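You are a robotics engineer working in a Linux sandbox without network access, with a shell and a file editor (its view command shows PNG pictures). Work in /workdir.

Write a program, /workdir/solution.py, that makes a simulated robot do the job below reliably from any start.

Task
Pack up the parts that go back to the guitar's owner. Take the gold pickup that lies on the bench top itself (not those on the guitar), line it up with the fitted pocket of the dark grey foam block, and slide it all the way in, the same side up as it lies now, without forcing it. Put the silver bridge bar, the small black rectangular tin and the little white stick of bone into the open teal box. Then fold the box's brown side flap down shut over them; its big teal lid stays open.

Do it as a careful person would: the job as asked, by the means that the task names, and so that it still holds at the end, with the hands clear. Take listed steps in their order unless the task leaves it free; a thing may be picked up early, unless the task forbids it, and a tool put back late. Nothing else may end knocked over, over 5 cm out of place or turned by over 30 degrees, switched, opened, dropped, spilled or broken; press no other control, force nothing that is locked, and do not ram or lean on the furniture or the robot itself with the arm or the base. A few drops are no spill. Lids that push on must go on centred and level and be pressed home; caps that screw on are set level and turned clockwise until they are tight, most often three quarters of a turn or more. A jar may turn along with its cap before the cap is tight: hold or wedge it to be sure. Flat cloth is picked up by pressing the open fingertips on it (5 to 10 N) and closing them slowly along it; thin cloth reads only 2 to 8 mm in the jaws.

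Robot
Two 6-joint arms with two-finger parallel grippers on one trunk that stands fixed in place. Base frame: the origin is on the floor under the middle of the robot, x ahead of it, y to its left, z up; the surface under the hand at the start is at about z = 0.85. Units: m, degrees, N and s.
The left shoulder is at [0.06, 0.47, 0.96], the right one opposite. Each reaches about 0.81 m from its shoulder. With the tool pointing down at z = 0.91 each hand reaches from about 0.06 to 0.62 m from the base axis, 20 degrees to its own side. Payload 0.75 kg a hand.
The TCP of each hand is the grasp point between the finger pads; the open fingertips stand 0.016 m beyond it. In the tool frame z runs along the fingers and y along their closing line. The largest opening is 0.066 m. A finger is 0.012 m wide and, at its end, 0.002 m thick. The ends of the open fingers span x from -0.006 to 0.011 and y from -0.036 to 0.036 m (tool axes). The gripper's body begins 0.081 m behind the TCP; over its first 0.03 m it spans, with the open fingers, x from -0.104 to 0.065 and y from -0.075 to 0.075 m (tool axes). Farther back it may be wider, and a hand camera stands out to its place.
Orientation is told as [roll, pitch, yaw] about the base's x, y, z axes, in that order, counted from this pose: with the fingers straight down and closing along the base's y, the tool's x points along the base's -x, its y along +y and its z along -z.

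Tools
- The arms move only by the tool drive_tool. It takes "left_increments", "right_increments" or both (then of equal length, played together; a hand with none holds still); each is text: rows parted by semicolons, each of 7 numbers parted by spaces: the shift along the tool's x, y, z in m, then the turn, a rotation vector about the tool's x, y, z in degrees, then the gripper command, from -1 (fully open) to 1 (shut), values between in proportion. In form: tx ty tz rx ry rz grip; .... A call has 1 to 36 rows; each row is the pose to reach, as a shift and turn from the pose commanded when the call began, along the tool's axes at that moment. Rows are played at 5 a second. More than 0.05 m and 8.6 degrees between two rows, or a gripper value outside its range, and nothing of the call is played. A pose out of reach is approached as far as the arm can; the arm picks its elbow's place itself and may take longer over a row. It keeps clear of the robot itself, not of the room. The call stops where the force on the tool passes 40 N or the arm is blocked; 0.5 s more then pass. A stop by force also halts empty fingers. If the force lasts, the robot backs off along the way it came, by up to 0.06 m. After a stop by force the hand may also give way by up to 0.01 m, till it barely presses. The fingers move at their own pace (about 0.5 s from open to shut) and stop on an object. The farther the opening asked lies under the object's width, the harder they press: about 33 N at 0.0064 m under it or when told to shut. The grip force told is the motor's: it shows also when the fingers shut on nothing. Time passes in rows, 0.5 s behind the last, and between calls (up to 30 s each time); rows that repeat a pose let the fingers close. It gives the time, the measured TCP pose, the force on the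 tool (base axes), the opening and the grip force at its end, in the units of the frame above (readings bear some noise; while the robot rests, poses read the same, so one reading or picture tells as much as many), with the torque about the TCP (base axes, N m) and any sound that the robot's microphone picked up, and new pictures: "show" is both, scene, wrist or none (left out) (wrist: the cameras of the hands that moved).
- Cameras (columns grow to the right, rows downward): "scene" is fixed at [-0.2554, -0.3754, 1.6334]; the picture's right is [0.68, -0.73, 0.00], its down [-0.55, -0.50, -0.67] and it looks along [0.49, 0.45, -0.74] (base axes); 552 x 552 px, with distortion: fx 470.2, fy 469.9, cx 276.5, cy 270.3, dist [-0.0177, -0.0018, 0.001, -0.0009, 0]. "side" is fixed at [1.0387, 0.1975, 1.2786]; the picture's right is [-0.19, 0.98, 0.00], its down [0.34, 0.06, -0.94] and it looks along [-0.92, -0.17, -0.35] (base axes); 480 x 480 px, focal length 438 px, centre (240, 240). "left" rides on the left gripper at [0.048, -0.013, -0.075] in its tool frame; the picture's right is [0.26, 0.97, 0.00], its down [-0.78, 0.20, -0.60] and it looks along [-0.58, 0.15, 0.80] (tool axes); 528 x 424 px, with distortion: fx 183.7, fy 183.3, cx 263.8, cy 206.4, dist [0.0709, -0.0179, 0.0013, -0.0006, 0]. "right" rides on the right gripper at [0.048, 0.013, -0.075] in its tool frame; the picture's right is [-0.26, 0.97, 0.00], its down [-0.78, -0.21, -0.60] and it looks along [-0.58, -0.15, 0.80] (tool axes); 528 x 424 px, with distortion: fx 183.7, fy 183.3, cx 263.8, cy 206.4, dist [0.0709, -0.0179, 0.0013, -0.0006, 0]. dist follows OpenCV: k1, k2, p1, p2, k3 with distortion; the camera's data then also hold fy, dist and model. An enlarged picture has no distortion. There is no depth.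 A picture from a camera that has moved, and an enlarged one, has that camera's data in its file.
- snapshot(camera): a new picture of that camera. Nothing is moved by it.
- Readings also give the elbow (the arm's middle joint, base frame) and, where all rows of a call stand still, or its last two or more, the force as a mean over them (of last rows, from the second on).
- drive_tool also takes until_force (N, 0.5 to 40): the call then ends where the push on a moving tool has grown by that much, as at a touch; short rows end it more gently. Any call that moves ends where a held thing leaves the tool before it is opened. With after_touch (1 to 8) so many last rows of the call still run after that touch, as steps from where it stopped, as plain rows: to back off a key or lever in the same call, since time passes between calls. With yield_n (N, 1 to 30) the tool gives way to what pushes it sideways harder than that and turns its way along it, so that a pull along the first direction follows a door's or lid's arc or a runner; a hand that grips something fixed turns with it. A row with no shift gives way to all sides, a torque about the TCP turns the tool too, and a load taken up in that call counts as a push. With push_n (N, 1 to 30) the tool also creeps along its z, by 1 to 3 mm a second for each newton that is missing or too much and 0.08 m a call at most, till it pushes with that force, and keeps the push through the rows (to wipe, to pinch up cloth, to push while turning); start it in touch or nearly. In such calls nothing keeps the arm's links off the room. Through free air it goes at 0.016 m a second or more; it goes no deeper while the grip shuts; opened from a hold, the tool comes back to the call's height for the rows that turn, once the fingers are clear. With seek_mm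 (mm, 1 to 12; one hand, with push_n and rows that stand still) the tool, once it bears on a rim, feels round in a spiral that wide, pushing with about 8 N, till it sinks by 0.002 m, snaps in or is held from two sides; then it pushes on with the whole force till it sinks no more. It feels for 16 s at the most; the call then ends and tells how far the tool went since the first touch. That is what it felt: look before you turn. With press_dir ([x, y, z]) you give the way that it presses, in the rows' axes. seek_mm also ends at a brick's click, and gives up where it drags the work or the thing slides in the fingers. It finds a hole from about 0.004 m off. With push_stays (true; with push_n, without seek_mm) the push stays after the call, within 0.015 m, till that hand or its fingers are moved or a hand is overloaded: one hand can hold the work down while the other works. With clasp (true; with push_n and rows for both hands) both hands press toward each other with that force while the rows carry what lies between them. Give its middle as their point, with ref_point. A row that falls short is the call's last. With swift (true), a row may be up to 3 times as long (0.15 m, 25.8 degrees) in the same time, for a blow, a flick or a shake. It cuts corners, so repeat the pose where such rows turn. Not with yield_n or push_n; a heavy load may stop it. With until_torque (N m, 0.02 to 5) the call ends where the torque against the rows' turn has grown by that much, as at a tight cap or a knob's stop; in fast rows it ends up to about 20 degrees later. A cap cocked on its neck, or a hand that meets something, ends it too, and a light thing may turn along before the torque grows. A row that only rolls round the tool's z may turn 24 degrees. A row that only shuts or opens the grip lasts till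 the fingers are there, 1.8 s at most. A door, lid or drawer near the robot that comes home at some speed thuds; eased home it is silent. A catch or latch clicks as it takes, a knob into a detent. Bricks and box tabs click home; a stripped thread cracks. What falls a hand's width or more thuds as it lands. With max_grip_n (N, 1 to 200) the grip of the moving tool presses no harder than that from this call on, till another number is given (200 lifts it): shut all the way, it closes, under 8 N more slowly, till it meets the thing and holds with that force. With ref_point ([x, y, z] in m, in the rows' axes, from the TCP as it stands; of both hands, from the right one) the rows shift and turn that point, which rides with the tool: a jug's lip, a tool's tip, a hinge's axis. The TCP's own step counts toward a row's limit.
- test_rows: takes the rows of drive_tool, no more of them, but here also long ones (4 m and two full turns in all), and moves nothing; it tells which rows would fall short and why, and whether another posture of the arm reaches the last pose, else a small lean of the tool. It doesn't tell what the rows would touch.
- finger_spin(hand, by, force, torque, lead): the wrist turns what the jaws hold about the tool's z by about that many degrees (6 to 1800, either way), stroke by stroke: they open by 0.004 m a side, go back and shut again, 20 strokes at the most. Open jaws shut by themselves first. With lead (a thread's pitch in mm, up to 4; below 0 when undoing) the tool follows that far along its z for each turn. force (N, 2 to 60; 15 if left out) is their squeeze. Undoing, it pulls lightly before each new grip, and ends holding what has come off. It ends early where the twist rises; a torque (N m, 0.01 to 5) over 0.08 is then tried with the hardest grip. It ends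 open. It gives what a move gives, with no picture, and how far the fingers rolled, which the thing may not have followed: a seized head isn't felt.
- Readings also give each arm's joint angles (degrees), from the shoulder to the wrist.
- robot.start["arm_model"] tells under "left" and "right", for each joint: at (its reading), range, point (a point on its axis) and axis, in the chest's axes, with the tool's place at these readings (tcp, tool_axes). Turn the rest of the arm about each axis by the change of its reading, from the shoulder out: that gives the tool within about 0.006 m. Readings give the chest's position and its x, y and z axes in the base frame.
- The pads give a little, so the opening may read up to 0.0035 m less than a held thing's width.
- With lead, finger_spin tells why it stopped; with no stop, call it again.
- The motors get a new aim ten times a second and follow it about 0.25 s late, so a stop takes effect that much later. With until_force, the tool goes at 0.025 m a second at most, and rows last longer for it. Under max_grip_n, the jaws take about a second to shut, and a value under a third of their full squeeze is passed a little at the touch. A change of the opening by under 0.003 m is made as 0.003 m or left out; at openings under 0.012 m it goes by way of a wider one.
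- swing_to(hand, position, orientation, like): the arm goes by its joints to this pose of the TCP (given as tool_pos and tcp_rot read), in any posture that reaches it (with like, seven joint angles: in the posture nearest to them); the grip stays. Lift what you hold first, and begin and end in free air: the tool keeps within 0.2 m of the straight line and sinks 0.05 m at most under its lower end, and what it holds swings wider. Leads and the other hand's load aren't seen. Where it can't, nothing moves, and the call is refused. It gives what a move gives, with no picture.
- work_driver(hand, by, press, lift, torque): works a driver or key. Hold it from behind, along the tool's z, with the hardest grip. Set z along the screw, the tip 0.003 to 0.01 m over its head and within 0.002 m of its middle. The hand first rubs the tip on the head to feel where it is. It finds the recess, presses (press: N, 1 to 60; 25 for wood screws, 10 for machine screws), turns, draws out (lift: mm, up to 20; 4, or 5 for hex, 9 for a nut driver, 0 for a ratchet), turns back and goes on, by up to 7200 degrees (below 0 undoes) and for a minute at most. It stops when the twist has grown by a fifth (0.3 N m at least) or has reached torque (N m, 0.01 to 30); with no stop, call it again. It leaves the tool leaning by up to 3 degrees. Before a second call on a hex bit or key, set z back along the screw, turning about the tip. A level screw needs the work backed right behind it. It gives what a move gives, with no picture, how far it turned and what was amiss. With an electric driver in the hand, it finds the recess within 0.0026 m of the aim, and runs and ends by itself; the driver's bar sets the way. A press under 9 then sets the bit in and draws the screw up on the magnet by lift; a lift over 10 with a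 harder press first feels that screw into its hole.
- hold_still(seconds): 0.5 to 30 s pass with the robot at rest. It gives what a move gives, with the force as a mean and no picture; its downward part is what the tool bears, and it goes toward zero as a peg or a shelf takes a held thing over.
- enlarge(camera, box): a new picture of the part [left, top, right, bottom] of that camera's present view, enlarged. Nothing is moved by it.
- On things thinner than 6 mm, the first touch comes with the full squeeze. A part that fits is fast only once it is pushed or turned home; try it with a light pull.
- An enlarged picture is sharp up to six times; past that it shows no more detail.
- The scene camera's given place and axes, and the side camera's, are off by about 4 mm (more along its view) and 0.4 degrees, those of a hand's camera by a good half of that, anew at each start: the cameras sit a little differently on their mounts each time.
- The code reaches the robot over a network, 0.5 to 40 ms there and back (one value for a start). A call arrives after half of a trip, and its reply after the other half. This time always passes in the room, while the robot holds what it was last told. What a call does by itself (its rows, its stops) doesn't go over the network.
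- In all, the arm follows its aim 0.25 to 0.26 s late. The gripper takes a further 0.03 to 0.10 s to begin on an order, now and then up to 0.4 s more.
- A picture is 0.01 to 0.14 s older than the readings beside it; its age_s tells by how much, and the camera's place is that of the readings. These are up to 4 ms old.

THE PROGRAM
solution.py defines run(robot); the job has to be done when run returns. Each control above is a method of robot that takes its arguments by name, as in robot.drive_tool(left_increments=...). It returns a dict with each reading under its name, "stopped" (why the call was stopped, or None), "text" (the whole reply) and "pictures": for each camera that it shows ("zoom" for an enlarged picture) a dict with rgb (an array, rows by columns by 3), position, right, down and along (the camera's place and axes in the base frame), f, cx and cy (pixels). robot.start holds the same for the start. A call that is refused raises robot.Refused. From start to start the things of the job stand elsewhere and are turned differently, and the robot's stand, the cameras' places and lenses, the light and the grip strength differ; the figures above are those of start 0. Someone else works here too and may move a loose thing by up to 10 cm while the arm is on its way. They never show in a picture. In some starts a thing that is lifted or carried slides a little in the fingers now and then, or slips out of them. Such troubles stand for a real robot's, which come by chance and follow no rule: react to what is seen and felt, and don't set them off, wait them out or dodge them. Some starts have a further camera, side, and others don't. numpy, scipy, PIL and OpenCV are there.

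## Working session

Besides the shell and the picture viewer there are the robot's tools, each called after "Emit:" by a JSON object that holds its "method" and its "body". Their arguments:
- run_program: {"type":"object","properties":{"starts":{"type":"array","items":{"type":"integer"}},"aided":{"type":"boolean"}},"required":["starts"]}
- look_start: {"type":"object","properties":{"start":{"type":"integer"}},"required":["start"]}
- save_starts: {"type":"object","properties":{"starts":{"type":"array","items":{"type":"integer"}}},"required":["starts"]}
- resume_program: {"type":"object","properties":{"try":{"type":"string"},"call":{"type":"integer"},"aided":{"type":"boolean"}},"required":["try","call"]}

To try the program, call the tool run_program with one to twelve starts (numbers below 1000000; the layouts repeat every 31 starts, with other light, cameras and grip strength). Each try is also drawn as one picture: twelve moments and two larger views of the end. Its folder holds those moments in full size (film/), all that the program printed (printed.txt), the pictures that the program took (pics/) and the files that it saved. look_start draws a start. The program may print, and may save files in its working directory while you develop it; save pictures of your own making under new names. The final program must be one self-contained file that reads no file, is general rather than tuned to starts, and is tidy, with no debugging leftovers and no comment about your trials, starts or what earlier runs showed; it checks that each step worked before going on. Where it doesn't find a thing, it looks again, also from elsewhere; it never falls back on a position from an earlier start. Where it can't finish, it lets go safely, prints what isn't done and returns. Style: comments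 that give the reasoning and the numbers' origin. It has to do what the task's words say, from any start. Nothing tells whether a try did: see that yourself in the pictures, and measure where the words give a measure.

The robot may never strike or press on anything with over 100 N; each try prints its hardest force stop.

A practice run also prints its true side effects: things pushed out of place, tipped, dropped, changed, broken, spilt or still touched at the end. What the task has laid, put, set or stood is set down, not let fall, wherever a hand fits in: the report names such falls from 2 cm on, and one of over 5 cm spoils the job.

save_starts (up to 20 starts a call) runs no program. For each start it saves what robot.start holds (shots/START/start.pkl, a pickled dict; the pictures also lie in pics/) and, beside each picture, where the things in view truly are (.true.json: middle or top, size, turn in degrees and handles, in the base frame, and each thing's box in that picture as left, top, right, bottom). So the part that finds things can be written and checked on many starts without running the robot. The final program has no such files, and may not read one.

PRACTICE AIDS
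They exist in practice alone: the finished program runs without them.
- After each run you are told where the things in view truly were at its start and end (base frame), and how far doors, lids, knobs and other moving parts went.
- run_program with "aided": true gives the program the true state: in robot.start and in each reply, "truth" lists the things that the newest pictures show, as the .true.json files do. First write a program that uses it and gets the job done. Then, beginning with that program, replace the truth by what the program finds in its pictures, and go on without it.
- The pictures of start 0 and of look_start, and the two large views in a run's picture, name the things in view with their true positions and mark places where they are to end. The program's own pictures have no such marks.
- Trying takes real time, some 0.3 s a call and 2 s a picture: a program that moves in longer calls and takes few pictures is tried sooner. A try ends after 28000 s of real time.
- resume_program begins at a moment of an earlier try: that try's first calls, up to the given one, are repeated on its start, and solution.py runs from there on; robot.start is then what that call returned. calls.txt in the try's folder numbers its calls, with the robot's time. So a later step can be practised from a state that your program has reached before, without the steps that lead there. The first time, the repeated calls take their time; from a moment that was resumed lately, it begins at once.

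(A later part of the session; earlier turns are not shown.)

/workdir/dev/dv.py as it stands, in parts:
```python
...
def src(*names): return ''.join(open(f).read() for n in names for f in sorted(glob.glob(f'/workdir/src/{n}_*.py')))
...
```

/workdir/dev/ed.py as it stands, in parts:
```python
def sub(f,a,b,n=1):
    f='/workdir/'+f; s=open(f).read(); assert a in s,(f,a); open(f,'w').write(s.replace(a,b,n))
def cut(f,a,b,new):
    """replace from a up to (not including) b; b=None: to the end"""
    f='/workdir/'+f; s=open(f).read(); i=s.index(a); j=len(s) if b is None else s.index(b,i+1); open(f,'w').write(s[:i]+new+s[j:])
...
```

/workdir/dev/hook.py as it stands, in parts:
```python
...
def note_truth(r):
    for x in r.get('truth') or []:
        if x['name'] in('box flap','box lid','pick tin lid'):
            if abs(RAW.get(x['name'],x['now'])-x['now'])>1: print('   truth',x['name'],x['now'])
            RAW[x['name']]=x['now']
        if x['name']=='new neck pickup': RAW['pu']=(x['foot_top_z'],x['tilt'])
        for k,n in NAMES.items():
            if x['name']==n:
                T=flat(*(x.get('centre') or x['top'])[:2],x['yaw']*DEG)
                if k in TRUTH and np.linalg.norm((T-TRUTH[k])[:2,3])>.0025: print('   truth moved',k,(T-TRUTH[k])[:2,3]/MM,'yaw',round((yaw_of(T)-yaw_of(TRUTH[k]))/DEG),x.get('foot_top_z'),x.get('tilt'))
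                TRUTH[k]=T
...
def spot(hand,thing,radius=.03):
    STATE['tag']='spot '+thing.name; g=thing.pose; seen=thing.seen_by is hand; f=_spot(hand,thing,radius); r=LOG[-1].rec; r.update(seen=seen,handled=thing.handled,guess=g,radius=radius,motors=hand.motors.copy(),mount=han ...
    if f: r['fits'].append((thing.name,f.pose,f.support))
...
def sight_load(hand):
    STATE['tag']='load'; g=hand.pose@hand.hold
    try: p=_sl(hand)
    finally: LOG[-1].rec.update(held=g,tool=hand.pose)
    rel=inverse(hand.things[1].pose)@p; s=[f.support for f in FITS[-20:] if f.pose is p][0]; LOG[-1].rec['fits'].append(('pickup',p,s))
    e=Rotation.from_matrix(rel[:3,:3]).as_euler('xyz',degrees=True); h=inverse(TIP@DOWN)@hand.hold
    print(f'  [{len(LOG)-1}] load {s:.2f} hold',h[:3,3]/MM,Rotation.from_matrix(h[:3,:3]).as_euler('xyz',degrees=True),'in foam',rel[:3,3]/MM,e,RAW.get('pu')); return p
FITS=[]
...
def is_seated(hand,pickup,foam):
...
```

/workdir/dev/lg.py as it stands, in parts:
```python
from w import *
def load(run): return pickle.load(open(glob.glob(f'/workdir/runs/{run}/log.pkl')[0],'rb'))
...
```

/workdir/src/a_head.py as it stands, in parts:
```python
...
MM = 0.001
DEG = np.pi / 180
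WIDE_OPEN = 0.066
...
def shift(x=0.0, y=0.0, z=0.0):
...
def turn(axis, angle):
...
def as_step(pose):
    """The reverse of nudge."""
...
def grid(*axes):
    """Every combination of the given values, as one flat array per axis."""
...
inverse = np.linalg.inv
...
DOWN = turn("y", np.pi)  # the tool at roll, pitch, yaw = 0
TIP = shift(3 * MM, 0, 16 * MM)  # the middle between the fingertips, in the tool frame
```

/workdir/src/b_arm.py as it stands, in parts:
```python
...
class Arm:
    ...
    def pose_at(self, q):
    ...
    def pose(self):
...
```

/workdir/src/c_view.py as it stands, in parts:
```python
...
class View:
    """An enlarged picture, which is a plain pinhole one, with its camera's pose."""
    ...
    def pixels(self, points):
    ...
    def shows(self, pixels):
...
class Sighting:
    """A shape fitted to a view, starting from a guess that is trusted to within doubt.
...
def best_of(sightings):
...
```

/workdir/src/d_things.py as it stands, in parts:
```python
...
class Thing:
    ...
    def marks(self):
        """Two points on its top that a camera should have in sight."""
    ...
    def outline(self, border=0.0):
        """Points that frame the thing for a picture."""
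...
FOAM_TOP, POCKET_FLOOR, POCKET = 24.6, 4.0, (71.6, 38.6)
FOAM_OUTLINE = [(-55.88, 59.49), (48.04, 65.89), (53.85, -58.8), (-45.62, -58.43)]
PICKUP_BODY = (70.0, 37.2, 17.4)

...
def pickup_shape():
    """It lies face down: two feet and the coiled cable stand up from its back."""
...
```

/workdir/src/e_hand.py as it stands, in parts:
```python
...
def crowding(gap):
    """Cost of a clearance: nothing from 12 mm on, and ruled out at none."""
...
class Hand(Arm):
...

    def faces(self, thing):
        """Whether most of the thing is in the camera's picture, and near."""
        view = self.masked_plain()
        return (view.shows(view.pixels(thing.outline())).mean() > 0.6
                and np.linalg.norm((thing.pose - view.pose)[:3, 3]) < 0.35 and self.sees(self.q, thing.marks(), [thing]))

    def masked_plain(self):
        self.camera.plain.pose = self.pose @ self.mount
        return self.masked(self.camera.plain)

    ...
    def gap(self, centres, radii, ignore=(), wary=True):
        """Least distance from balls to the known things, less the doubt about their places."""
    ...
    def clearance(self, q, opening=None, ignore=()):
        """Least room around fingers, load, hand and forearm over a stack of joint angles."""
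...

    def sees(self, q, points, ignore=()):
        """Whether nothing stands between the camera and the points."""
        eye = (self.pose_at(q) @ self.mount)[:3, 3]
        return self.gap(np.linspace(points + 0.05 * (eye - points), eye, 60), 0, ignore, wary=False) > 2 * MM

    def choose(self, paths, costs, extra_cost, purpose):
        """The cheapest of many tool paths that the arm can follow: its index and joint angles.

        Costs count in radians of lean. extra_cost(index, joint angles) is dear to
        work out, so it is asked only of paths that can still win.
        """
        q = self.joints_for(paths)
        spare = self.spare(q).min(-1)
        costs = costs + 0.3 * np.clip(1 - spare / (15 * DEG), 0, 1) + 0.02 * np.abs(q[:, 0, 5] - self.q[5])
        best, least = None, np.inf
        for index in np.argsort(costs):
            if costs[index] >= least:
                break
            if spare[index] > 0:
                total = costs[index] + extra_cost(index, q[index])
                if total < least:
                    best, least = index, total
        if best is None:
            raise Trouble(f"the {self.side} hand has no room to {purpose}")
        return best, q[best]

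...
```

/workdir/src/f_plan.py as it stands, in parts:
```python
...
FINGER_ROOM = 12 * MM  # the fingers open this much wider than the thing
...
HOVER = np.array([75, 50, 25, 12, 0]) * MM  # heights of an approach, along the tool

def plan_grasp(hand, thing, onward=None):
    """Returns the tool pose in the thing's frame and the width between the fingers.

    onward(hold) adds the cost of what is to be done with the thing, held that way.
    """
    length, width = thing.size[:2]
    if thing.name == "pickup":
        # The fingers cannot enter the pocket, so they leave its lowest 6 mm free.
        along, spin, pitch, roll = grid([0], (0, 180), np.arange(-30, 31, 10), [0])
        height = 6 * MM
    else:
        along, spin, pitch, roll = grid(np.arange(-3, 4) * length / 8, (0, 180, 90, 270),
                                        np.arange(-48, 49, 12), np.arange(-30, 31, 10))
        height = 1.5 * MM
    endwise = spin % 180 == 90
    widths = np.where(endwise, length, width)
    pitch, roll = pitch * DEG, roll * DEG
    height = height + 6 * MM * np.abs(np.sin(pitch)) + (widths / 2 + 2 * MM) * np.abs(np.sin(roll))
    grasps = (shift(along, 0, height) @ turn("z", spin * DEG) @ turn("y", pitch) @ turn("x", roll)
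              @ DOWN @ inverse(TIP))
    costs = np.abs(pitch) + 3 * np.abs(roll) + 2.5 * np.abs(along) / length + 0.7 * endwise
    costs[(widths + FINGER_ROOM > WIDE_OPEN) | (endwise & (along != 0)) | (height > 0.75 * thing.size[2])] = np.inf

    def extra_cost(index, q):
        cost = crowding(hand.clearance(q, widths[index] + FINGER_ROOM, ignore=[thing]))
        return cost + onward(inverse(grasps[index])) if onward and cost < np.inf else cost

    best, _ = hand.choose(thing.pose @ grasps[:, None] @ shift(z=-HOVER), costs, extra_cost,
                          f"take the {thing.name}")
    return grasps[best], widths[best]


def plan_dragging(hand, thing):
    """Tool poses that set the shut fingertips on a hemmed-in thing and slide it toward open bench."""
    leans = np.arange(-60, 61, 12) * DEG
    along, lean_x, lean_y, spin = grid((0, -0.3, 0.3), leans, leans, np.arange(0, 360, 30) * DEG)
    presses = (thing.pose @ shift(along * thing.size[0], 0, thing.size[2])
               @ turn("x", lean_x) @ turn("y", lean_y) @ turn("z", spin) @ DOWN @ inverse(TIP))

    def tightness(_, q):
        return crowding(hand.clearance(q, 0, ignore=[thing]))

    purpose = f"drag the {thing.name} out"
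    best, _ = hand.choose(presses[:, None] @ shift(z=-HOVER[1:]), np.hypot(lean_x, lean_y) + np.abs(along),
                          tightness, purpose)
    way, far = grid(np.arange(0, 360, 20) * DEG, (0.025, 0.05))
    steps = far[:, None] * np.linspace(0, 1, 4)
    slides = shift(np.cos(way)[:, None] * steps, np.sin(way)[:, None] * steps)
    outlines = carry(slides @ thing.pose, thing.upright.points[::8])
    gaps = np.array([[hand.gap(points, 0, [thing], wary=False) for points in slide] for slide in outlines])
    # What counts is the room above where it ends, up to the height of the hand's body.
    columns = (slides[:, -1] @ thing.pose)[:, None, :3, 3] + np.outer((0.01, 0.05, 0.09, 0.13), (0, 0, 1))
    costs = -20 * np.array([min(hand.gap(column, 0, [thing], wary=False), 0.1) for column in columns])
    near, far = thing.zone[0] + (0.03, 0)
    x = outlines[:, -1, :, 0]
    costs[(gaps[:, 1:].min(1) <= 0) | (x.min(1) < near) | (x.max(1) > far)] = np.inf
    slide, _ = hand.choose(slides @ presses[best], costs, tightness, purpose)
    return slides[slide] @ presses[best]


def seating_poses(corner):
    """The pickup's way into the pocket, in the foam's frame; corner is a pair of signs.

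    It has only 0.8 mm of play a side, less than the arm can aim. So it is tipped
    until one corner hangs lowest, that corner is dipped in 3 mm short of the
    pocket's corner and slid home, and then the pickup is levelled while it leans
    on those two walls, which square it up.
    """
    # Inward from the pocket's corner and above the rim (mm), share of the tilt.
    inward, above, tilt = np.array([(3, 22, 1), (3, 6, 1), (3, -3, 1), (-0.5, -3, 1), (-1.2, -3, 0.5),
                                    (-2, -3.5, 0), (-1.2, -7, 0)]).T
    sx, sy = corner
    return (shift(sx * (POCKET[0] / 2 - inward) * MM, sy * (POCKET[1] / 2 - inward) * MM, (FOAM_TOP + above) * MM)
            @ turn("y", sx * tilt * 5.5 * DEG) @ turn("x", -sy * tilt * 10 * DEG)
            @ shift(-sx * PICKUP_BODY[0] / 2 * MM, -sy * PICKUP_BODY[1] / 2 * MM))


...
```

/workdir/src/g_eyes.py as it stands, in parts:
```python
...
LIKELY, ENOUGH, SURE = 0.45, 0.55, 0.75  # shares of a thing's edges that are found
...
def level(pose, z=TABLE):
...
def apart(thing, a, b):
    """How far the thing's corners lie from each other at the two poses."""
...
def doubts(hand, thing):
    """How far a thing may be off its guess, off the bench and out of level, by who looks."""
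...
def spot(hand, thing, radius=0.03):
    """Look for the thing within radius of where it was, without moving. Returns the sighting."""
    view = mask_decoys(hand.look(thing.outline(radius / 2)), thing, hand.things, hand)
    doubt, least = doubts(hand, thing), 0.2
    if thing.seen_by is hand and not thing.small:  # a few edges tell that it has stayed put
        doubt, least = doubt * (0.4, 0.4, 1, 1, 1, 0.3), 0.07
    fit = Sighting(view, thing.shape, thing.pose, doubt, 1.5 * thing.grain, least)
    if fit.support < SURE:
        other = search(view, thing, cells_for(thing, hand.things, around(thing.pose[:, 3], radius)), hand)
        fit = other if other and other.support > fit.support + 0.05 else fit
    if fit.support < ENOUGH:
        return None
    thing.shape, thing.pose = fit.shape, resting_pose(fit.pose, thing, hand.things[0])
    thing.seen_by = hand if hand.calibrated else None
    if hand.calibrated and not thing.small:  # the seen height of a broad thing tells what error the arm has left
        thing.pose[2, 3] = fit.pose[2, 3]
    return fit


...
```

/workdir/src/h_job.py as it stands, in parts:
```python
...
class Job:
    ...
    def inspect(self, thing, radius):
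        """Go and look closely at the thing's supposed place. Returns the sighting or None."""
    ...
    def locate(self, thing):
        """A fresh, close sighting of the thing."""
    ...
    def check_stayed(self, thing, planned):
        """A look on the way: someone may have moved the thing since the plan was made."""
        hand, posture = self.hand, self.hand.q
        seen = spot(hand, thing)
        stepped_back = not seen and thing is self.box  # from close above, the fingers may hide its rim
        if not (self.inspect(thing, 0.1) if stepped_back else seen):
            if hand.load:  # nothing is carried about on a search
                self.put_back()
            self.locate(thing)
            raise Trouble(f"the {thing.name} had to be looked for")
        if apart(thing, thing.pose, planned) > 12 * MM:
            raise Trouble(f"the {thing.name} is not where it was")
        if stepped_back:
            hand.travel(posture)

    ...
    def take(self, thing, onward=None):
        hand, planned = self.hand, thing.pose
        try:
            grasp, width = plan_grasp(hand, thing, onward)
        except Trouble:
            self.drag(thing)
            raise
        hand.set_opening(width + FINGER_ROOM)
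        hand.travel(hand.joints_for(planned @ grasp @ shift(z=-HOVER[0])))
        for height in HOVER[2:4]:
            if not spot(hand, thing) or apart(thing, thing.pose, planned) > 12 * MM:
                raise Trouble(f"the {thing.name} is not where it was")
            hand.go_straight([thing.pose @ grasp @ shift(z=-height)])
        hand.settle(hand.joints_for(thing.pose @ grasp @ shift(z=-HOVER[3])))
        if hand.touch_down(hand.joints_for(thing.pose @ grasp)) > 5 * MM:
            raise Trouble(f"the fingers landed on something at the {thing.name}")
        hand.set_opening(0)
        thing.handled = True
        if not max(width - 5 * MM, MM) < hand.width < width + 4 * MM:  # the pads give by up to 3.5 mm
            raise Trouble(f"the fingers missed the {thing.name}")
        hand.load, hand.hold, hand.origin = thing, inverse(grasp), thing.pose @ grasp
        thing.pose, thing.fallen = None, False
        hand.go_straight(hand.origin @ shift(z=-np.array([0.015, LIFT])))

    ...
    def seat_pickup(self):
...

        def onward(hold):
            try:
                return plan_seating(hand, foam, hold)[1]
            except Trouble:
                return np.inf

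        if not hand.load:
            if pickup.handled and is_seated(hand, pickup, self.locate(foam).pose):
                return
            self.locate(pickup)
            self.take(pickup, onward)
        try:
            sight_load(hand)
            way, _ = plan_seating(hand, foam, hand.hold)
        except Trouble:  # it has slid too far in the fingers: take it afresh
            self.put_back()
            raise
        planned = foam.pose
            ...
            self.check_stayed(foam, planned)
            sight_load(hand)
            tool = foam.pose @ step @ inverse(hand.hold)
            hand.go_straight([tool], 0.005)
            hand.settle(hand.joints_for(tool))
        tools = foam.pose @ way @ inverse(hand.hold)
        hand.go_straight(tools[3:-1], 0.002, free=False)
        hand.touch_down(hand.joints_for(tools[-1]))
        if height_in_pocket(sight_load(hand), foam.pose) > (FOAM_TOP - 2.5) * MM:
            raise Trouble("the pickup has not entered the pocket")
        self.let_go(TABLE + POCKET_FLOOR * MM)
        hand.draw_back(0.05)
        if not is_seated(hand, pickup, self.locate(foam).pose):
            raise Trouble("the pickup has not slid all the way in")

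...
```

```bash
cd /workdir && cat dev/ed.py dev/mk.sh dev/s2.sh dev/mkres.py dev/z1.py; cat dev/t1.py; ls; ls dev
```

```text
def sub(f,a,b,n=1):
    f='/workdir/'+f; s=open(f).read(); assert a in s,(f,a); open(f,'w').write(s.replace(a,b,n))
def cut(f,a,b,new):
    """replace from a up to (not including) b; b=None: to the end"""
    f='/workdir/'+f; s=open(f).read(); i=s.index(a); j=len(s) if b is None else s.index(b,i+1); open(f,'w').write(s[:i]+new+s[j:])
A,B,C,D,E,F,G,H=['src/'+n+'.py' for n in 'a_head b_arm c_view d_things e_hand f_plan g_eyes h_job'.split()]
#!/bin/sh
cd /workdir; cat src/*.py "$@" > solution.py; python3 -c "import ast;ast.parse(open('solution.py').read())"
#!/bin/sh
for d in /workdir/runs/$1_*; do echo "#### $d"; grep -E "Trouble|STOPPED|FAILED|Traceback|Error|NONE|worst ([4-9]|[0-9][0-9])|truth box lid|truth pick|seated False" $d/printed.txt | grep -v "^Trouble: the .* was stopped" | cut -c1-${2:-110} | head -${3:-20}; done
# python3 dev/mkres.py run call 'python body' -> dev/res.py : carries the job's state into a resumed try
from w import *
import pickle,base64,zlib
run,call,body=sys.argv[1],int(sys.argv[2]),sys.argv[3]; st=int(run.split('start')[1])
if body[0]=='@': body=open(body[1:]).read().replace('\n','\n        ')
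t=[float(l.split()[1]) for l in open(f'/workdir/runs/{run}/calls.txt') if l.split()[0]==str(call)][0]
S=start(st if glob.glob(f'/workdir/shots/{st}') else st%31).start; S={k:v for k,v in S.items() if k!='truth'}; S['pictures']={n:{**p,'rgb':np.zeros_like(p['rgb'])} for n,p in S['pictures'].items()}
L=pickle.load(open(f'/workdir/runs/{run}/log.pkl','rb')); edge=L[0]['edge']; L=[r for r in L if r['t']<=t+.05]; M=[m for m in pickle.load(open(f'/workdir/runs/{run}/moves.pkl','rb')) if m['t']<=t+.05]
H={s:dict(([r for r in L if 'offset' in r]+[r for r in L if r['cam']==s and 'offset' in r])[-1],m=[m for m in M if m['side']==s][-1]) for s in('left','right')}
H={s:dict(mount=h['mount'],offset=h['offset'],m=h['m']) for s,h in H.items()}
P={f[0]:(f[1],r['cam']) for r in L for f in r['fits']}
blob=base64.b64encode(zlib.compress(pickle.dumps((S,H,P,edge)))).decode()
open('/workdir/dev/res.py','w').write(f'''
import base64,zlib
def run(robot):
    global bench_edge
    S,H,P,edge=pickle.loads(zlib.decompress(base64.b64decode("{blob}")))
    tap=Tap(robot); now=tap.start; tap.start=S; bench_edge=lambda v:edge; job=Job(tap); STATE['edge']=edge; STATE['last']=now
    for h in(job.left,job.right):
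        k=H[h.side]; h.mount,h.offset,h.calibrated=k['mount'],k['offset'],True; h.note(now); h.command=k['m']['commands'][-1]; h.lags=np.c_[k['m']['droop'],k['m']['band']]; h.slack=k['m']['slack']; h.opening=h.width
    for t in job.things: t.pose=level(P[t.name][0]); t.seen_by=getattr(job,P[t.name][1],None)
    box,foam,pickup,bridge,tin,bone=job.things; left,right=job.left,job.right; job.hand=right
    try:
        {body}
        print('END',RAW,'t',STATE['t'])
    except Exception: traceback.print_exc(file=__import__('sys').stdout)
    finally: dump(); print('')
''')
import re,glob,numpy as np
def nums(s): return [float(x) for x in re.findall(r'-?\d+\.?\d*',s)]
for p in sorted(glob.glob('/workdir/runs/01[2-9]*/printed.txt'))+sorted(glob.glob('/workdir/runs/02*/printed.txt')):
    L=open(p).read().split('\n'); zp=zf=None; out=''; first=True; prev=''
    for l in L:
        if 'fingers left' in l: out+=l[14:].ljust(24)
        if ' l spot pickup' in l and 'err' in l: zp=nums(l.split('err')[1])[2]
        if ' l spot foam' in l and 'err' in l: zf=nums(l.split('err')[1])[2]
        if '] load' in l:
            a=nums(l.split('in foam')[1]); h=nums(l.split('hold')[1])
            if len(a)<9: continue
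            if 'grip' in prev and first: out+=f' | pick seen {zp:5.1f} true {a[2]-(a[6]-.85)*1000:5.1f} t{a[8]:.0f} hold y {h[1]:4.1f} z {h[2]:5.1f}'; first=False
            if 'touch miss' in prev: out+=f' | foam seen {zf:5.1f} true {a[2]-(a[6]-.85)*1000:5.1f} t{a[8]:.0f} zb {(a[6]-.85)*1000:.0f} miss {nums(prev)[2]}'
        prev=l
    print(p.split('/')[-2].ljust(12),out)
from w import *
exec(src('f','g'))
def view(r):
    v=View(dict(rgb=cv2.imdecode(r['jpg'],1),f=r['f'],cx=r['cx'],cy=r['cy']),r['pose']); v.free=np.unpackbits(r['free']).reshape(v.free.shape); return v
S=pickup_shape(); ims=[]
d=np.array([10*MM,10*MM,6*MM,10*DEG,10*DEG,8*DEG])
for run in('017_start70','022_start103','017_start81','012_start21'):
    L=pickle.load(open(f'/workdir/runs/{run}/log.pkl','rb'))
    for i,r in enumerate(L):
        if r['tag']=='spot pickup' and r['handled'] and r['fits']:
            v=view(r); g=level(r['fits'][0][1],r['fits'][0][1][2,3]); 
            fs=[Sighting(v,S,g@shift(z=14*MM)@t@shift(z=-14*MM),d,6*MM) for t in (np.eye(4),turn('x',.6),turn('x',-.6),turn('y',.3),turn('y',-.3))]
            b=best_of(fs); e=lambda f:f'{f.support:.2f}/{np.arccos(f.pose[2,2])/DEG:.0f}/{(f.pose[2,3]-TABLE)/MM:.0f}'
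            print(run,i,f'{r["fits"][0][2]:.2f}',[e(f) for f in fs],'BEST',e(b))
            if run[-2:] in('70','03'): ims.append(draw(b))
tile(ims[:8],4,400,'/workdir/tmp/a.png')
dev
pics
runs
shots
solution.py
src
start0
tmp
am.py
b1.py
ba.py
bt.py
c1.py
c2.py
c3.py
cal.py
ch.py
cl.py
dv.py
e1.py
e2.py
e3.py
e4.py
ed.py
ev.py
f1.py
f2.py
f3.py
f4.py
fl.py
g1.py
g2.py
g3.py
g4.py
g5.py
geo.py
grid.py
hook.py
kin.py
lg.py
lib0.py
m1.py
m2.py
m3.py
mat.py
mk.sh
mkres.py
mont.py
neg.py
noside.py
one.py
p1.py
plot.py
probe.py
r1.py
r2.py
rect.py
res.py
rt.py
s1.py
s2.sh
sum.sh
summ.py
t1.py
t2.py
t3.py
t4.py
t5.py
t6.py
t7.py
t8.py
t9.py
tb.py
top.py
w.py
z1.py
```

```bash
cd /workdir/dev && python3 - <<'E'
from ed import *
cut(F,'def plan_grasp','def plan_dragging','''def plan_grasp(hand, thing, onward=None):
    """Returns the tool pose in the thing's frame and the width between the fingers.

    onward(hold) adds the cost of what is to be done with the thing, held that way.
    """
    length, width, top = thing.size
    if thing.small:
        along, spin, pitch, roll, spine = grid(np.arange(-3, 4) * length / 8, (0, 180, 90, 270),
                                               np.arange(-48, 49, 12), np.arange(-30, 31, 10), [False])
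        height, highest = 1.5 * MM, 0.75 * top
    else:
        # The fingers cannot enter the pocket, so they leave the pickup's lowest 8 mm free.
        # Where the foam shields its flanks, the spine on its back can still be pinched.
        along, spin, pitch, roll, spine = grid([0], (0, 180), np.arange(-30, 31, 10), [0], (False, True))
        height, highest = np.where(spine, 21, 8) * MM, 23.5 * MM
    endwise = spin % 180 == 90
    widths = np.select([endwise, spine], [length, SPINE_WIDTH * MM], width)
    pitch, roll = pitch * DEG, roll * DEG
    height = height + 6 * MM * np.abs(np.sin(pitch)) + (widths / 2 + 2 * MM) * np.abs(np.sin(roll))
    grasps = (shift(along, 0, height) @ turn("z", spin * DEG) @ turn("y", pitch) @ turn("x", roll)
              @ DOWN @ inverse(TIP))
    costs = np.abs(pitch) + 3 * np.abs(roll) + 2.5 * np.abs(along) / length + 0.7 * endwise + 3 * spine
    costs[(widths + FINGER_ROOM > WIDE_OPEN) | (endwise & (along != 0)) | (height > highest)] = np.inf

    def extra_cost(index, q):
        soft = [hand.things[1]] if spine[index] else []  # beside the spine a fingertip may dent the foam
        cost = crowding(hand.clearance(q, widths[index] + FINGER_ROOM, ignore=[thing, *soft]))
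        return cost + onward(inverse(grasps[index])) if onward and cost < np.inf else cost

    best, _ = hand.choose(thing.pose @ grasps[:, None] @ shift(z=-HOVER), costs, extra_cost,
                          f"take the {thing.name}")
    return grasps[best], widths[best]


''')
sub(D,'PICKUP_BODY = (70.0, 37.2, 17.4)','PICKUP_BODY, SPINE_WIDTH = (70.0, 37.2, 17.4), 17.0')
cut(F,'    It has only 0.8 mm','    sx, sy = corner','''    It has only 0.8 mm of play a side, less than the arm can aim. So it is tipped
    until one corner hangs 9 mm under its neighbours, that corner is dipped in short
    of the pocket's corner and slid home, and then the pickup is levelled while it
    leans on those two walls, which square it up. The dip is 6 mm, since the soft
    rim would let a shallower corner ride over it.
    """
    # Inward from the pocket's corner and above the rim (mm), share of the tilt.
    inward, above, tilt = np.array([(4.3, 22, 1), (4.3, 6, 1), (4.3, -6, 1), (0.3, -6, 1), (-0.8, -6, 0.5),
                                    (-2, -6, 0), (-1.2, -8.5, 0)]).T
''')
sub(F,'turn("y", sx * tilt * 5.5 * DEG) @ turn("x", -sy * tilt * 10 * DEG)','turn("y", sx * tilt * 7.5 * DEG) @ turn("x", -sy * tilt * 14 * DEG)')
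sub(H,'(FOAM_TOP - 2.5) * MM','(FOAM_TOP - 4) * MM')

cut(E,'    def faces(','    def masked_plain','''    def faces(self, thing):
        """Whether most of the thing is in the camera's picture, and near."""
        view = self.masked_plain()
        near = np.linalg.norm((thing.pose - view.pose)[:3, 3]) < 0.35
        in_picture = view.shows(view.pixels(thing.outline())).mean() > 0.6
        return near and in_picture and self.sees(self.q, thing.marks(), [thing])

''')
cut(E,'    def sees(','    def choose','''    def sees(self, q, points, ignore=()):
        """Whether the box, the one tall thing, leaves the camera's sight of the points free."""
        eye = (self.pose_at(q) @ self.mount)[:3, 3]
        ray = np.linspace(points + 0.05 * (eye - points), eye, 60)
        return self.gap(ray, 0, [*ignore, *self.things[1:]], wary=False) > 2 * MM

''')
sub(G,'''    if fit.support < ENOUGH:
        return None
    thing.shape, thing.pose''','''    if thing.handled and not thing.small:  # it may hang in the pocket's mouth, rolled or pitched about its middle
        middle = level(fit.pose, fit.pose[2, 3]) @ shift(z=14 * MM)
        leans = [*turn("x", np.array([35, -35]) * DEG), *turn("y", np.array([17, -17]) * DEG)]
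        fit = best_of([fit, *(Sighting(view, thing.shape, middle @ lean @ shift(z=-14 * MM), doubts(hand, thing), 6 * MM)
                              for lean in leans)])
    if fit.support < ENOUGH:
        return None
    thing.shape, thing.pose''')
sub(H,'''        stepped_back = not seen and thing is self.box  # from close above, the fingers may hide its rim
        if not (self.inspect(thing, 0.1) if stepped_back else seen):
''','''        # From close above, the fingers may hide the box's rim, and its floor's edges may pass for it.
        trusted = seen and (seen.support > 0.7 or apart(thing, thing.pose, planned) < 6 * MM)
        stepped_back = thing is self.box and not trusted
        if stepped_back:
            thing.pose = planned
            seen = self.inspect(thing, 0.1)
        if not seen:
''')
E
cd /workdir; python3 - <<'E'
s=open('dev/hook.py').read()
s=s.replace("        if x['name']=='new neck pickup': RAW['pu']=(x['foot_top_z'],x['tilt'])\n","        if x['name']=='new neck pickup': RAW['pu']=(x['foot_top_z'],x['tilt'])\n        if x['name']=='foam tray pocket': RAW['fz']=(x.get('top') or x.get('centre'))[2]\n")
s=s.replace("""e,RAW.get('pu')); return p""","""e,RAW.get('pu'),RAW.get('fz')); return p""")
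open('dev/hook.py','w').write(s)
E
python3 dev/mkres.py 022_start103 64 "job.hand=left; pickup.handled=True; left.set_opening(WIDE_OPEN); job.persist(job.seat_pickup,tries=4)" && dev/mk.sh dev/hook.py dev/res.py && echo ok
```

```text
ok
```

Emit:
{"method": "resume_program", "body": {"try": "022_start103", "call": 64, "aided": true}}

```text
start 103: the program ran to its end; ended at 126 s after 29 calls; force stops 0; side effects: none; picture: runs/027_start103/film.png
truly, at the start (base frame, m): new neck pickup middle [0.374, 0.277, 0.865], turned 127.0 degrees; foam tray pocket top [0.319, 0.113, 0.854], turned -80.0 degrees; nickel guitar bridge middle [0.293, -0.261, 0.857], turned -87.0 degrees; pickup box top [0.371, -0.062, 0.853], turned 109.0 degrees; pick tin middle [0.366, -0.301, 0.854], turned 26.0 degrees; bone nut blank middle [0.465, -0.331, 0.854], turned 100.0 degrees; box flap middle [0.398, -0.14, 0.932], turned to 126.0 degrees (shut 0.0, open 170.0); box lid middle [0.274, -0.095, 0.974], turned to 118.2 degrees (shut 0.0, open 175.0); foam tray middle [0.322, 0.115, 0.862], turned -80.0 degrees; pick tin lid middle [0.366, -0.302, 0.86], turned to -0.0 degrees (shut 0.0, open 120.0); pickup box middle [0.371, -0.062, 0.878], turned 109.0 degrees; guitar pick middle [0.496, -0.25, 0.851], turned -80.0 degrees; guitar pick middle [0.496, -0.321, 0.851], turned 40.0 degrees; gold control knob middle [0.502, -0.065, 0.857], turned -90.0 degrees; gold control knob middle [0.498, 0.172, 0.857], turned -90.0 degrees; alcohol pad dish middle [0.615, -0.29, 0.858], turned -90.0 degrees
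truly, at the end (base frame, m): new neck pickup middle [0.32, 0.115, 0.877], turned 102.0 degrees; foam tray pocket top [0.317, 0.114, 0.854], turned -79.0 degrees; nickel guitar bridge middle [0.293, -0.261, 0.857], turned -87.0 degrees; pickup box top [0.371, -0.062, 0.853], turned 109.0 degrees; pick tin middle [0.366, -0.301, 0.854], turned 26.0 degrees; bone nut blank middle [0.465, -0.331, 0.854], turned 100.0 degrees; box flap middle [0.398, -0.14, 0.932], turned to 126.0 degrees (shut 0.0, open 170.0); foam tray middle [0.321, 0.116, 0.862], turned -79.0 degrees; box lid middle [0.274, -0.095, 0.974], turned to 118.2 degrees (shut 0.0, open 175.0); pickup box middle [0.371, -0.062, 0.878], turned 109.0 degrees; gold control knob middle [0.498, 0.172, 0.857], turned -90.0 degrees; gold control knob middle [0.52, 0.21, 0.857], turned -90.0 degrees; gold control knob middle [0.502, -0.065, 0.857], turned -90.0 degrees; gold control knob middle [0.535, 0.28, 0.857], turned -90.0 degrees; pick tin lid middle [0.366, -0.302, 0.86], turned to -0.0 degrees (shut 0.0, open 120.0); tone link middle [0.647, 0.148, 0.905]
truly, parts that move: box flap turns from 0 (shut) to 170 (open) degrees: 126 at the start, 126 to 126 on the way, 126 at the end; box lid turns from 0 (shut) to 175 (open) degrees: 118.2 at the start, 118.2 to 118.2 on the way, 118.2 at the end; pick tin lid turns from 0 (shut) to 120 (open) degrees: -0 at the start, -0 to -0 on the way, -0 at the end; neck tone pot shaft turns from 0 (shut) to 300 (open) degrees: 95 at the start, 95 to 95 on the way, 95 at the end
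== seat_pickup [] t 99.8 cpu 1
  [0] t100 l spot foam block 0.78 d[ 0.  -0.4  2. ] err [ 0.1 -3.2  2. ] yaw -0.6
  [1] seated False 0.67 h 12.9 ([0.854, 0.9], 36)
  [2] t100 l spot pickup 0.87 d[-4.  -0.7 15.6] err [-7.4 -4.6 15.6] yaw -1.1
  [3] t105 l spot pickup 0.68 d[ -9.1  -2.9 -10.4] err [-16.5  -7.4   5.1] yaw -0.5
Trouble: the pickup is not where it was.
  [4] t107 l spot foam block 0.90 d[ 0.8  0.1 -0.4] err [ 0.9 -3.1  1.6] yaw -0.5
  [5] seated False 0.43 h 11.3 ([0.854, 0.9], 36)
  [6] t107 l spot pickup 0.71 d[-0.4 -0.   0.2] err [-16.9  -7.5   5.3] yaw -0.5
  [7] t111 l spot pickup 0.76 d[-1.  -1.1 -1. ] err [-17.9  -8.6   4.3] yaw -0.0
Trouble: the pickup is not where it was.
  [8] t113 l spot foam block 0.83 d[-0.1  0.  -0.1] err [ 0.8 -3.1  1.5] yaw -0.6
  [9] seated False 0.25 h 11.2 ([0.854, 0.9], 36)
  [10] t113 l spot pickup 0.74 d[-0.4 -0.1  0.7] err [-18.3  -8.7   5. ] yaw 0.0
  [11] t116 l spot pickup 0.72 d[ 0.2 -0.8 -1. ] err [-18.1  -9.5   4. ] yaw 0.5
Trouble: the pickup is not where it was.
  [12] t119 l spot foam block 0.84 d[-0.2  0.  -0.5] err [ 0.6 -3.   1. ] yaw -0.6
  [13] seated False 0.15 h 3.7 ([0.854, 0.9], 36)
  [14] t119 l spot pickup 0.81 d[-0.3 -0.1  0.9] err [-18.4  -9.6   4.9] yaw 0.7
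  [15] t124 l spot pickup 0.88 d[10.9  4.5 10. ] err [-7.5 -5.1 14.9] yaw -1.1
Trouble: the pickup is not where it was.
== FAILED
END {'pu': ([0.854, 0.9], 36), 'fz': 0.854, 'box flap': 126.0, 'box lid': 118.2, 'pick tin lid': -0.0} t 125.8
```

```bash
cd /workdir && rm -f tmp/a.png; python3 dev/lg.py 3 450 027_start103 2 3 6 7 14 15
```

```text
(no output)
```

View /workdir/tmp/a.png

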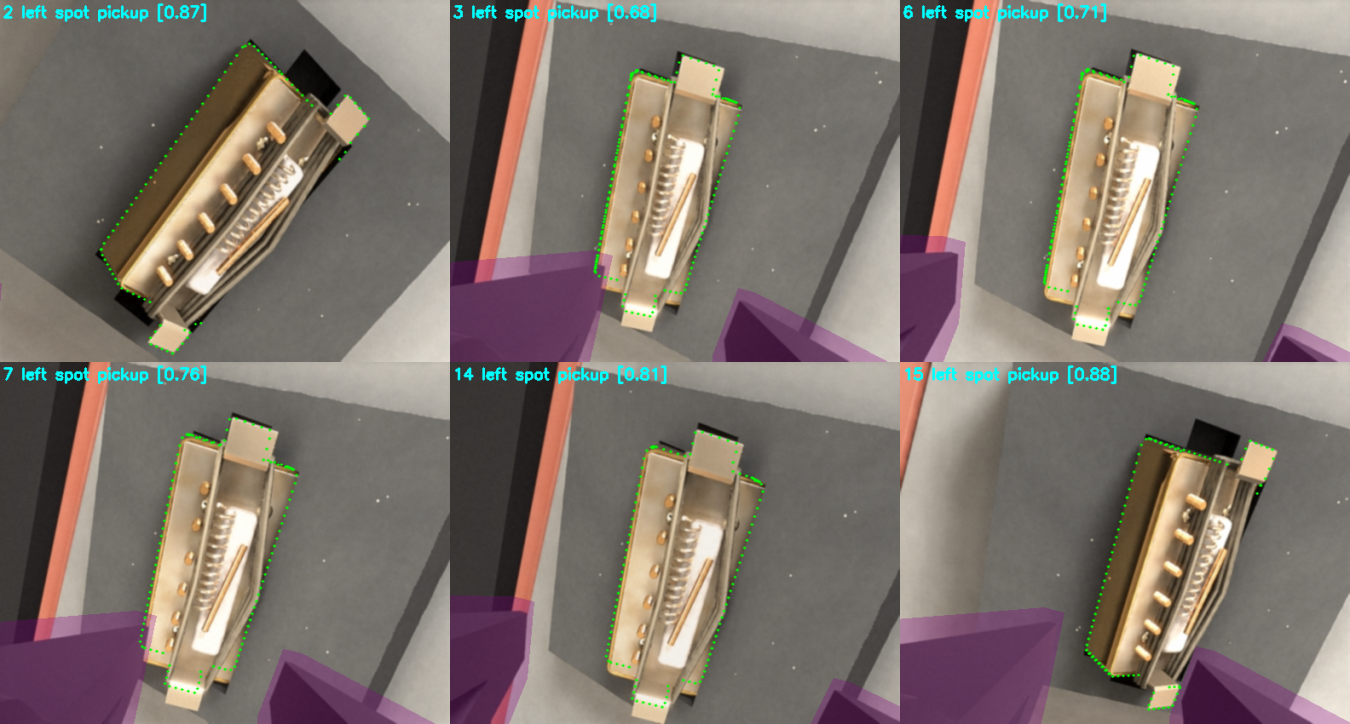

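```bash
cd /workdir && cat dev/w.py | head -60; cat > dev/t10.py <<'E'
from w import *
exec(src('f','g'))
def view(r):
    v=View(dict(rgb=cv2.imdecode(r['jpg'],1),f=r['f'],cx=r['cx'],cy=r['cy']),r['pose']); v.free=np.unpackbits(r['free']).reshape(v.free.shape); return v
S=pickup_shape(); ims=[]
L=pickle.load(open(f'/workdir/runs/027_start103/log.pkl','rb'))
g=L[2]['fits'][0][1]
for i in (3,6,7,11,14,15):
    v=view(L[i])
    for d in ([4*MM,4*MM,6*MM,10*DEG,10*DEG,2.4*DEG],[4*MM,4*MM,1.5*MM,.6*DEG,.6*DEG,2.4*DEG],[4*MM,4*MM,.5*MM,.6*DEG,.6*DEG,2.4*DEG]):
        f=Sighting(v,S,g,np.array(d),6*MM,.07); s=as_step(inverse(g)@f.pose)
        print(i,f'{f.support:.2f}',np.round(s[:3]/MM,1),np.round(s[3:]/DEG,1))
E
OMP_NUM_THREADS=1 python3 dev/t10.py
```

```text
from dv import *
exec(src('d','e'))
NAMES={'box':'pickup box','foam block':'foam tray pocket','pickup':'new neck pickup','bridge':'nickel guitar bridge','tin':'pick tin','bone':'bone nut blank'}
def truth(st):
    out={}
    for f in glob.glob(f'/workdir/shots/{st}/pics/*.true.json'):
        t=json.load(open(f)); t=t if isinstance(t,list) else t['things']
        for x in t:
            for k,n in NAMES.items():
                if x['name']==n: out[k]=flat(*(x.get('centre') or x['top'])[:2],x['yaw']*DEG)
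    return out
def start(st):
    class R: start=pickle.load(open(f'/workdir/shots/{st}/start.pkl','rb'))
    return R
def RUNS(first=9): return [p for p in sorted(glob.glob('/workdir/runs/*/log.pkl')) if int(p.split('/')[-2][:3])>=first]
3 0.65 [ 0.7 -0.8 -0.8] [-2.6 -0.8  0.1]
3 0.59 [ 0.6 -0.2 -0.8] [-0.6 -0.5  0. ]
3 0.60 [ 0.6 -0.2 -0.4] [-0.6 -0.4  0. ]
6 0.66 [ 0.7 -1.2 -0.9] [-2.7 -0.6  0.2]
6 0.61 [ 0.5 -0.6 -0.6] [-0.7 -0.3  0.1]
6 0.61 [ 0.5 -0.6 -0.4] [-0.7 -0.2  0.1]
7 0.68 [ 1.1 -1.5 -1.8] [-3.8 -1.6  0. ]
7 0.52 [ 0.7 -0.6 -1.2] [-0.9 -0.8  0.1]
7 0.57 [ 0.6 -0.5 -0.6] [-1.  -0.7  0.1]
11 0.63 [ 1.5 -1.7 -2.6] [-4.1 -2.1  0.1]
11 0.53 [ 0.9 -0.5 -1.5] [-0.8 -1.   0.5]
11 0.51 [ 0.5 -0.3 -0.5] [-0.9 -0.3  0.3]
14 0.79 [  2.9  -4.2 -13.6] [-7.3 -3.7  0.3]
14 0.52 [ 1.  -0.6 -1.8] [-0.7 -1.2  0.4]
14 0.57 [ 0.2 -0.5 -0.2] [-1.1  0.2  0.2]
15 0.87 [ 0.5  0.2 -0.6] [-0.3 -0.8 -0.6]
15 0.86 [ 0.5  0.2 -0.5] [-0.  -0.6 -0.4]
15 0.88 [ 0.4  0.1 -0.4] [ 0.1 -0.5 -0.4]
```

```bash
cd /workdir/dev && python3 - <<'E'
from ed import *
sub(H,'''            if pickup.handled and is_seated(hand, pickup, self.locate(foam).pose):
                return
''','''            # Only a look from straight above tells how a pickup lies in the pocket's mouth.
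            if pickup.handled and is_seated(hand, pickup, (self.inspect(foam, 0.05) or self.locate(foam)).pose):
                return
''')
sub(H,'''        for height in HOVER[2:4]:
            if not spot(hand, thing) or apart(thing, thing.pose, planned) > 12 * MM:
''','''        leaning = planned[2, 2] < np.cos(10 * DEG)  # then what it leans on hides part of it from here
        for height in HOVER[2:4]:
            if not (leaning or spot(hand, thing)) or apart(thing, thing.pose, planned) > 12 * MM:
''')
E
cd /workdir; dev/mk.sh dev/hook.py dev/res.py && echo ok
```

```text
ok
```

Emit:
{"method": "resume_program", "body": {"try": "022_start103", "call": 64, "aided": true}}

```text
start 103: the program ran to its end; ended at 135 s after 34 calls; force stops 0; side effects: none; picture: runs/028_start103/film.png
truly, at the start (base frame, m): new neck pickup middle [0.374, 0.277, 0.865], turned 127.0 degrees; foam tray pocket top [0.319, 0.113, 0.854], turned -80.0 degrees; nickel guitar bridge middle [0.293, -0.261, 0.857], turned -87.0 degrees; pickup box top [0.371, -0.062, 0.853], turned 109.0 degrees; pick tin middle [0.366, -0.301, 0.854], turned 26.0 degrees; bone nut blank middle [0.465, -0.331, 0.854], turned 100.0 degrees; box flap middle [0.398, -0.14, 0.932], turned to 126.0 degrees (shut 0.0, open 170.0); box lid middle [0.274, -0.095, 0.974], turned to 118.2 degrees (shut 0.0, open 175.0); foam tray middle [0.322, 0.115, 0.862], turned -80.0 degrees; pick tin lid middle [0.366, -0.302, 0.86], turned to -0.0 degrees (shut 0.0, open 120.0); pickup box middle [0.371, -0.062, 0.878], turned 109.0 degrees; guitar pick middle [0.496, -0.25, 0.851], turned -80.0 degrees; guitar pick middle [0.496, -0.321, 0.851], turned 40.0 degrees; gold control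 knob middle [0.502, -0.065, 0.857], turned -90.0 degrees; gold control knob middle [0.498, 0.172, 0.857], turned -90.0 degrees; alcohol pad dish middle [0.615, -0.29, 0.858], turned -90.0 degrees
truly, at the end (base frame, m): new neck pickup middle [0.322, 0.12, 0.869], turned 102.0 degrees; foam tray pocket top [0.323, 0.119, 0.854], turned -78.0 degrees; nickel guitar bridge middle [0.293, -0.261, 0.857], turned -87.0 degrees; pickup box top [0.371, -0.062, 0.853], turned 109.0 degrees; pick tin middle [0.366, -0.301, 0.854], turned 26.0 degrees; bone nut blank middle [0.465, -0.331, 0.854], turned 100.0 degrees; box flap middle [0.398, -0.14, 0.932], turned to 126.0 degrees (shut 0.0, open 170.0); foam tray middle [0.326, 0.121, 0.862], turned -78.0 degrees; pickup box middle [0.371, -0.062, 0.878], turned 109.0 degrees; gold control knob middle [0.498, 0.172, 0.857], turned -90.0 degrees; box lid middle [0.274, -0.095, 0.974], turned to 118.2 degrees (shut 0.0, open 175.0); gold control knob middle [0.52, 0.21, 0.857], turned -90.0 degrees; gold control knob middle [0.502, -0.065, 0.857], turned -90.0 degrees; gold control knob middle [0.535, 0.28, 0.857], turned -90.0 degrees; pick tin lid middle [0.366, -0.302, 0.86], turned to -0.0 degrees (shut 0.0, open 120.0); tone link middle [0.647, 0.148, 0.905]
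truly, parts that move: box flap turns from 0 (shut) to 170 (open) degrees: 126 at the start, 126 to 126 on the way, 126 at the end; box lid turns from 0 (shut) to 175 (open) degrees: 118.2 at the start, 118.2 to 118.2 on the way, 118.2 at the end; pick tin lid turns from 0 (shut) to 120 (open) degrees: -0 at the start, -0 to -0 on the way, -0 at the end; neck tone pot shaft turns from 0 (shut) to 300 (open) degrees: 95 at the start, 95 to 95 on the way, 95 at the end
== seat_pickup [] t 99.8 cpu 1
  [0] t101 l spot foam block 0.77 d[-0.1 -0.1  2.2] err [-0.  -2.9  2.2] yaw -0.6
  [1] seated False 0.66 h 13.7 ([0.854, 0.9], 36)
  [2] t101 l spot pickup 0.83 d[-4.  -0.3 16.3] err [-7.4 -4.2 16.3] yaw -1.0
  touch miss [-0.4  0.4 -0.1] F [2.1, -1.7, 5.4]
  grip 18.0
   truth moved pickup [21.  6.] yaw 0 [0.886, 0.932] 37
   truth moved foam block [4. 2.] yaw 1 None None
  [3] load 0.74 hold [  0.6  -0.  -21.1] [-2.5 -1.2 -0.2] in foam [-0.5 16.8 46.1] [-35.8  -0.7   0.9] ([0.886, 0.932], 37) 0.854
   truth moved pickup [-23.  -6.] yaw -1 [0.897, 0.945] 16
  [4] t118 l spot foam block 0.94 d[ 4.   1.6 -0.6] err [-0.1 -3.3  1.5] yaw -1.4
  [5] load 0.76 hold [  0.5   0.1 -21.5] [-3.  -1.1  0.1] in foam [ 2.6 -6.5 56.1] [-14.5  -7.4   0.2] ([0.897, 0.945], 16) 0.854
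   truth moved pickup [3. 1.] yaw 0 [0.88, 0.928] 16
  [6] t122 l spot foam block 0.92 d[0.1 0.  0.2] err [ 0.  -3.3  1.8] yaw -1.4
  [7] load 0.75 hold [  0.6   0.  -21.6] [-2.8 -1.1 -0.2] in foam [ 2.7 -3.3 39. ] [-13.6  -7.5  -0.1] ([0.88, 0.928], 16) 0.854
  contact move miss [-1.3  2.  -1.8] F [1.1, -1.5, 3.9]
  touch miss [ 0.6 -0.3  1.2] F [11.5, -16.8, -2.8]
   truth moved pickup [1. 3.] yaw 1 [0.865, 0.896] 1
   truth moved foam block [2. 3.] yaw 0 None None
  [8] load 0.73 hold [  0.6   0.1 -21.5] [-2.3 -1.2 -0.2] in foam [-2.4  1.3 15. ] [ 0.1 -0.   0.1] ([0.865, 0.896], 1) 0.854
  [9] t135 l spot foam block 0.80 d[ 1.7  3.2 -0.1] err [-0.3 -3.1  1.6] yaw -1.0
  [10] seated True 0.90 h 5.5 ([0.854, 0.884], 0)
END {'pu': ([0.854, 0.884], 0), 'fz': 0.854, 'box flap': 126.0, 'box lid': 118.2, 'pick tin lid': -0.0} t 135.1
```

```bash
cd /workdir && dev/mk.sh dev/hook.py && echo ok
```

```text
ok
```

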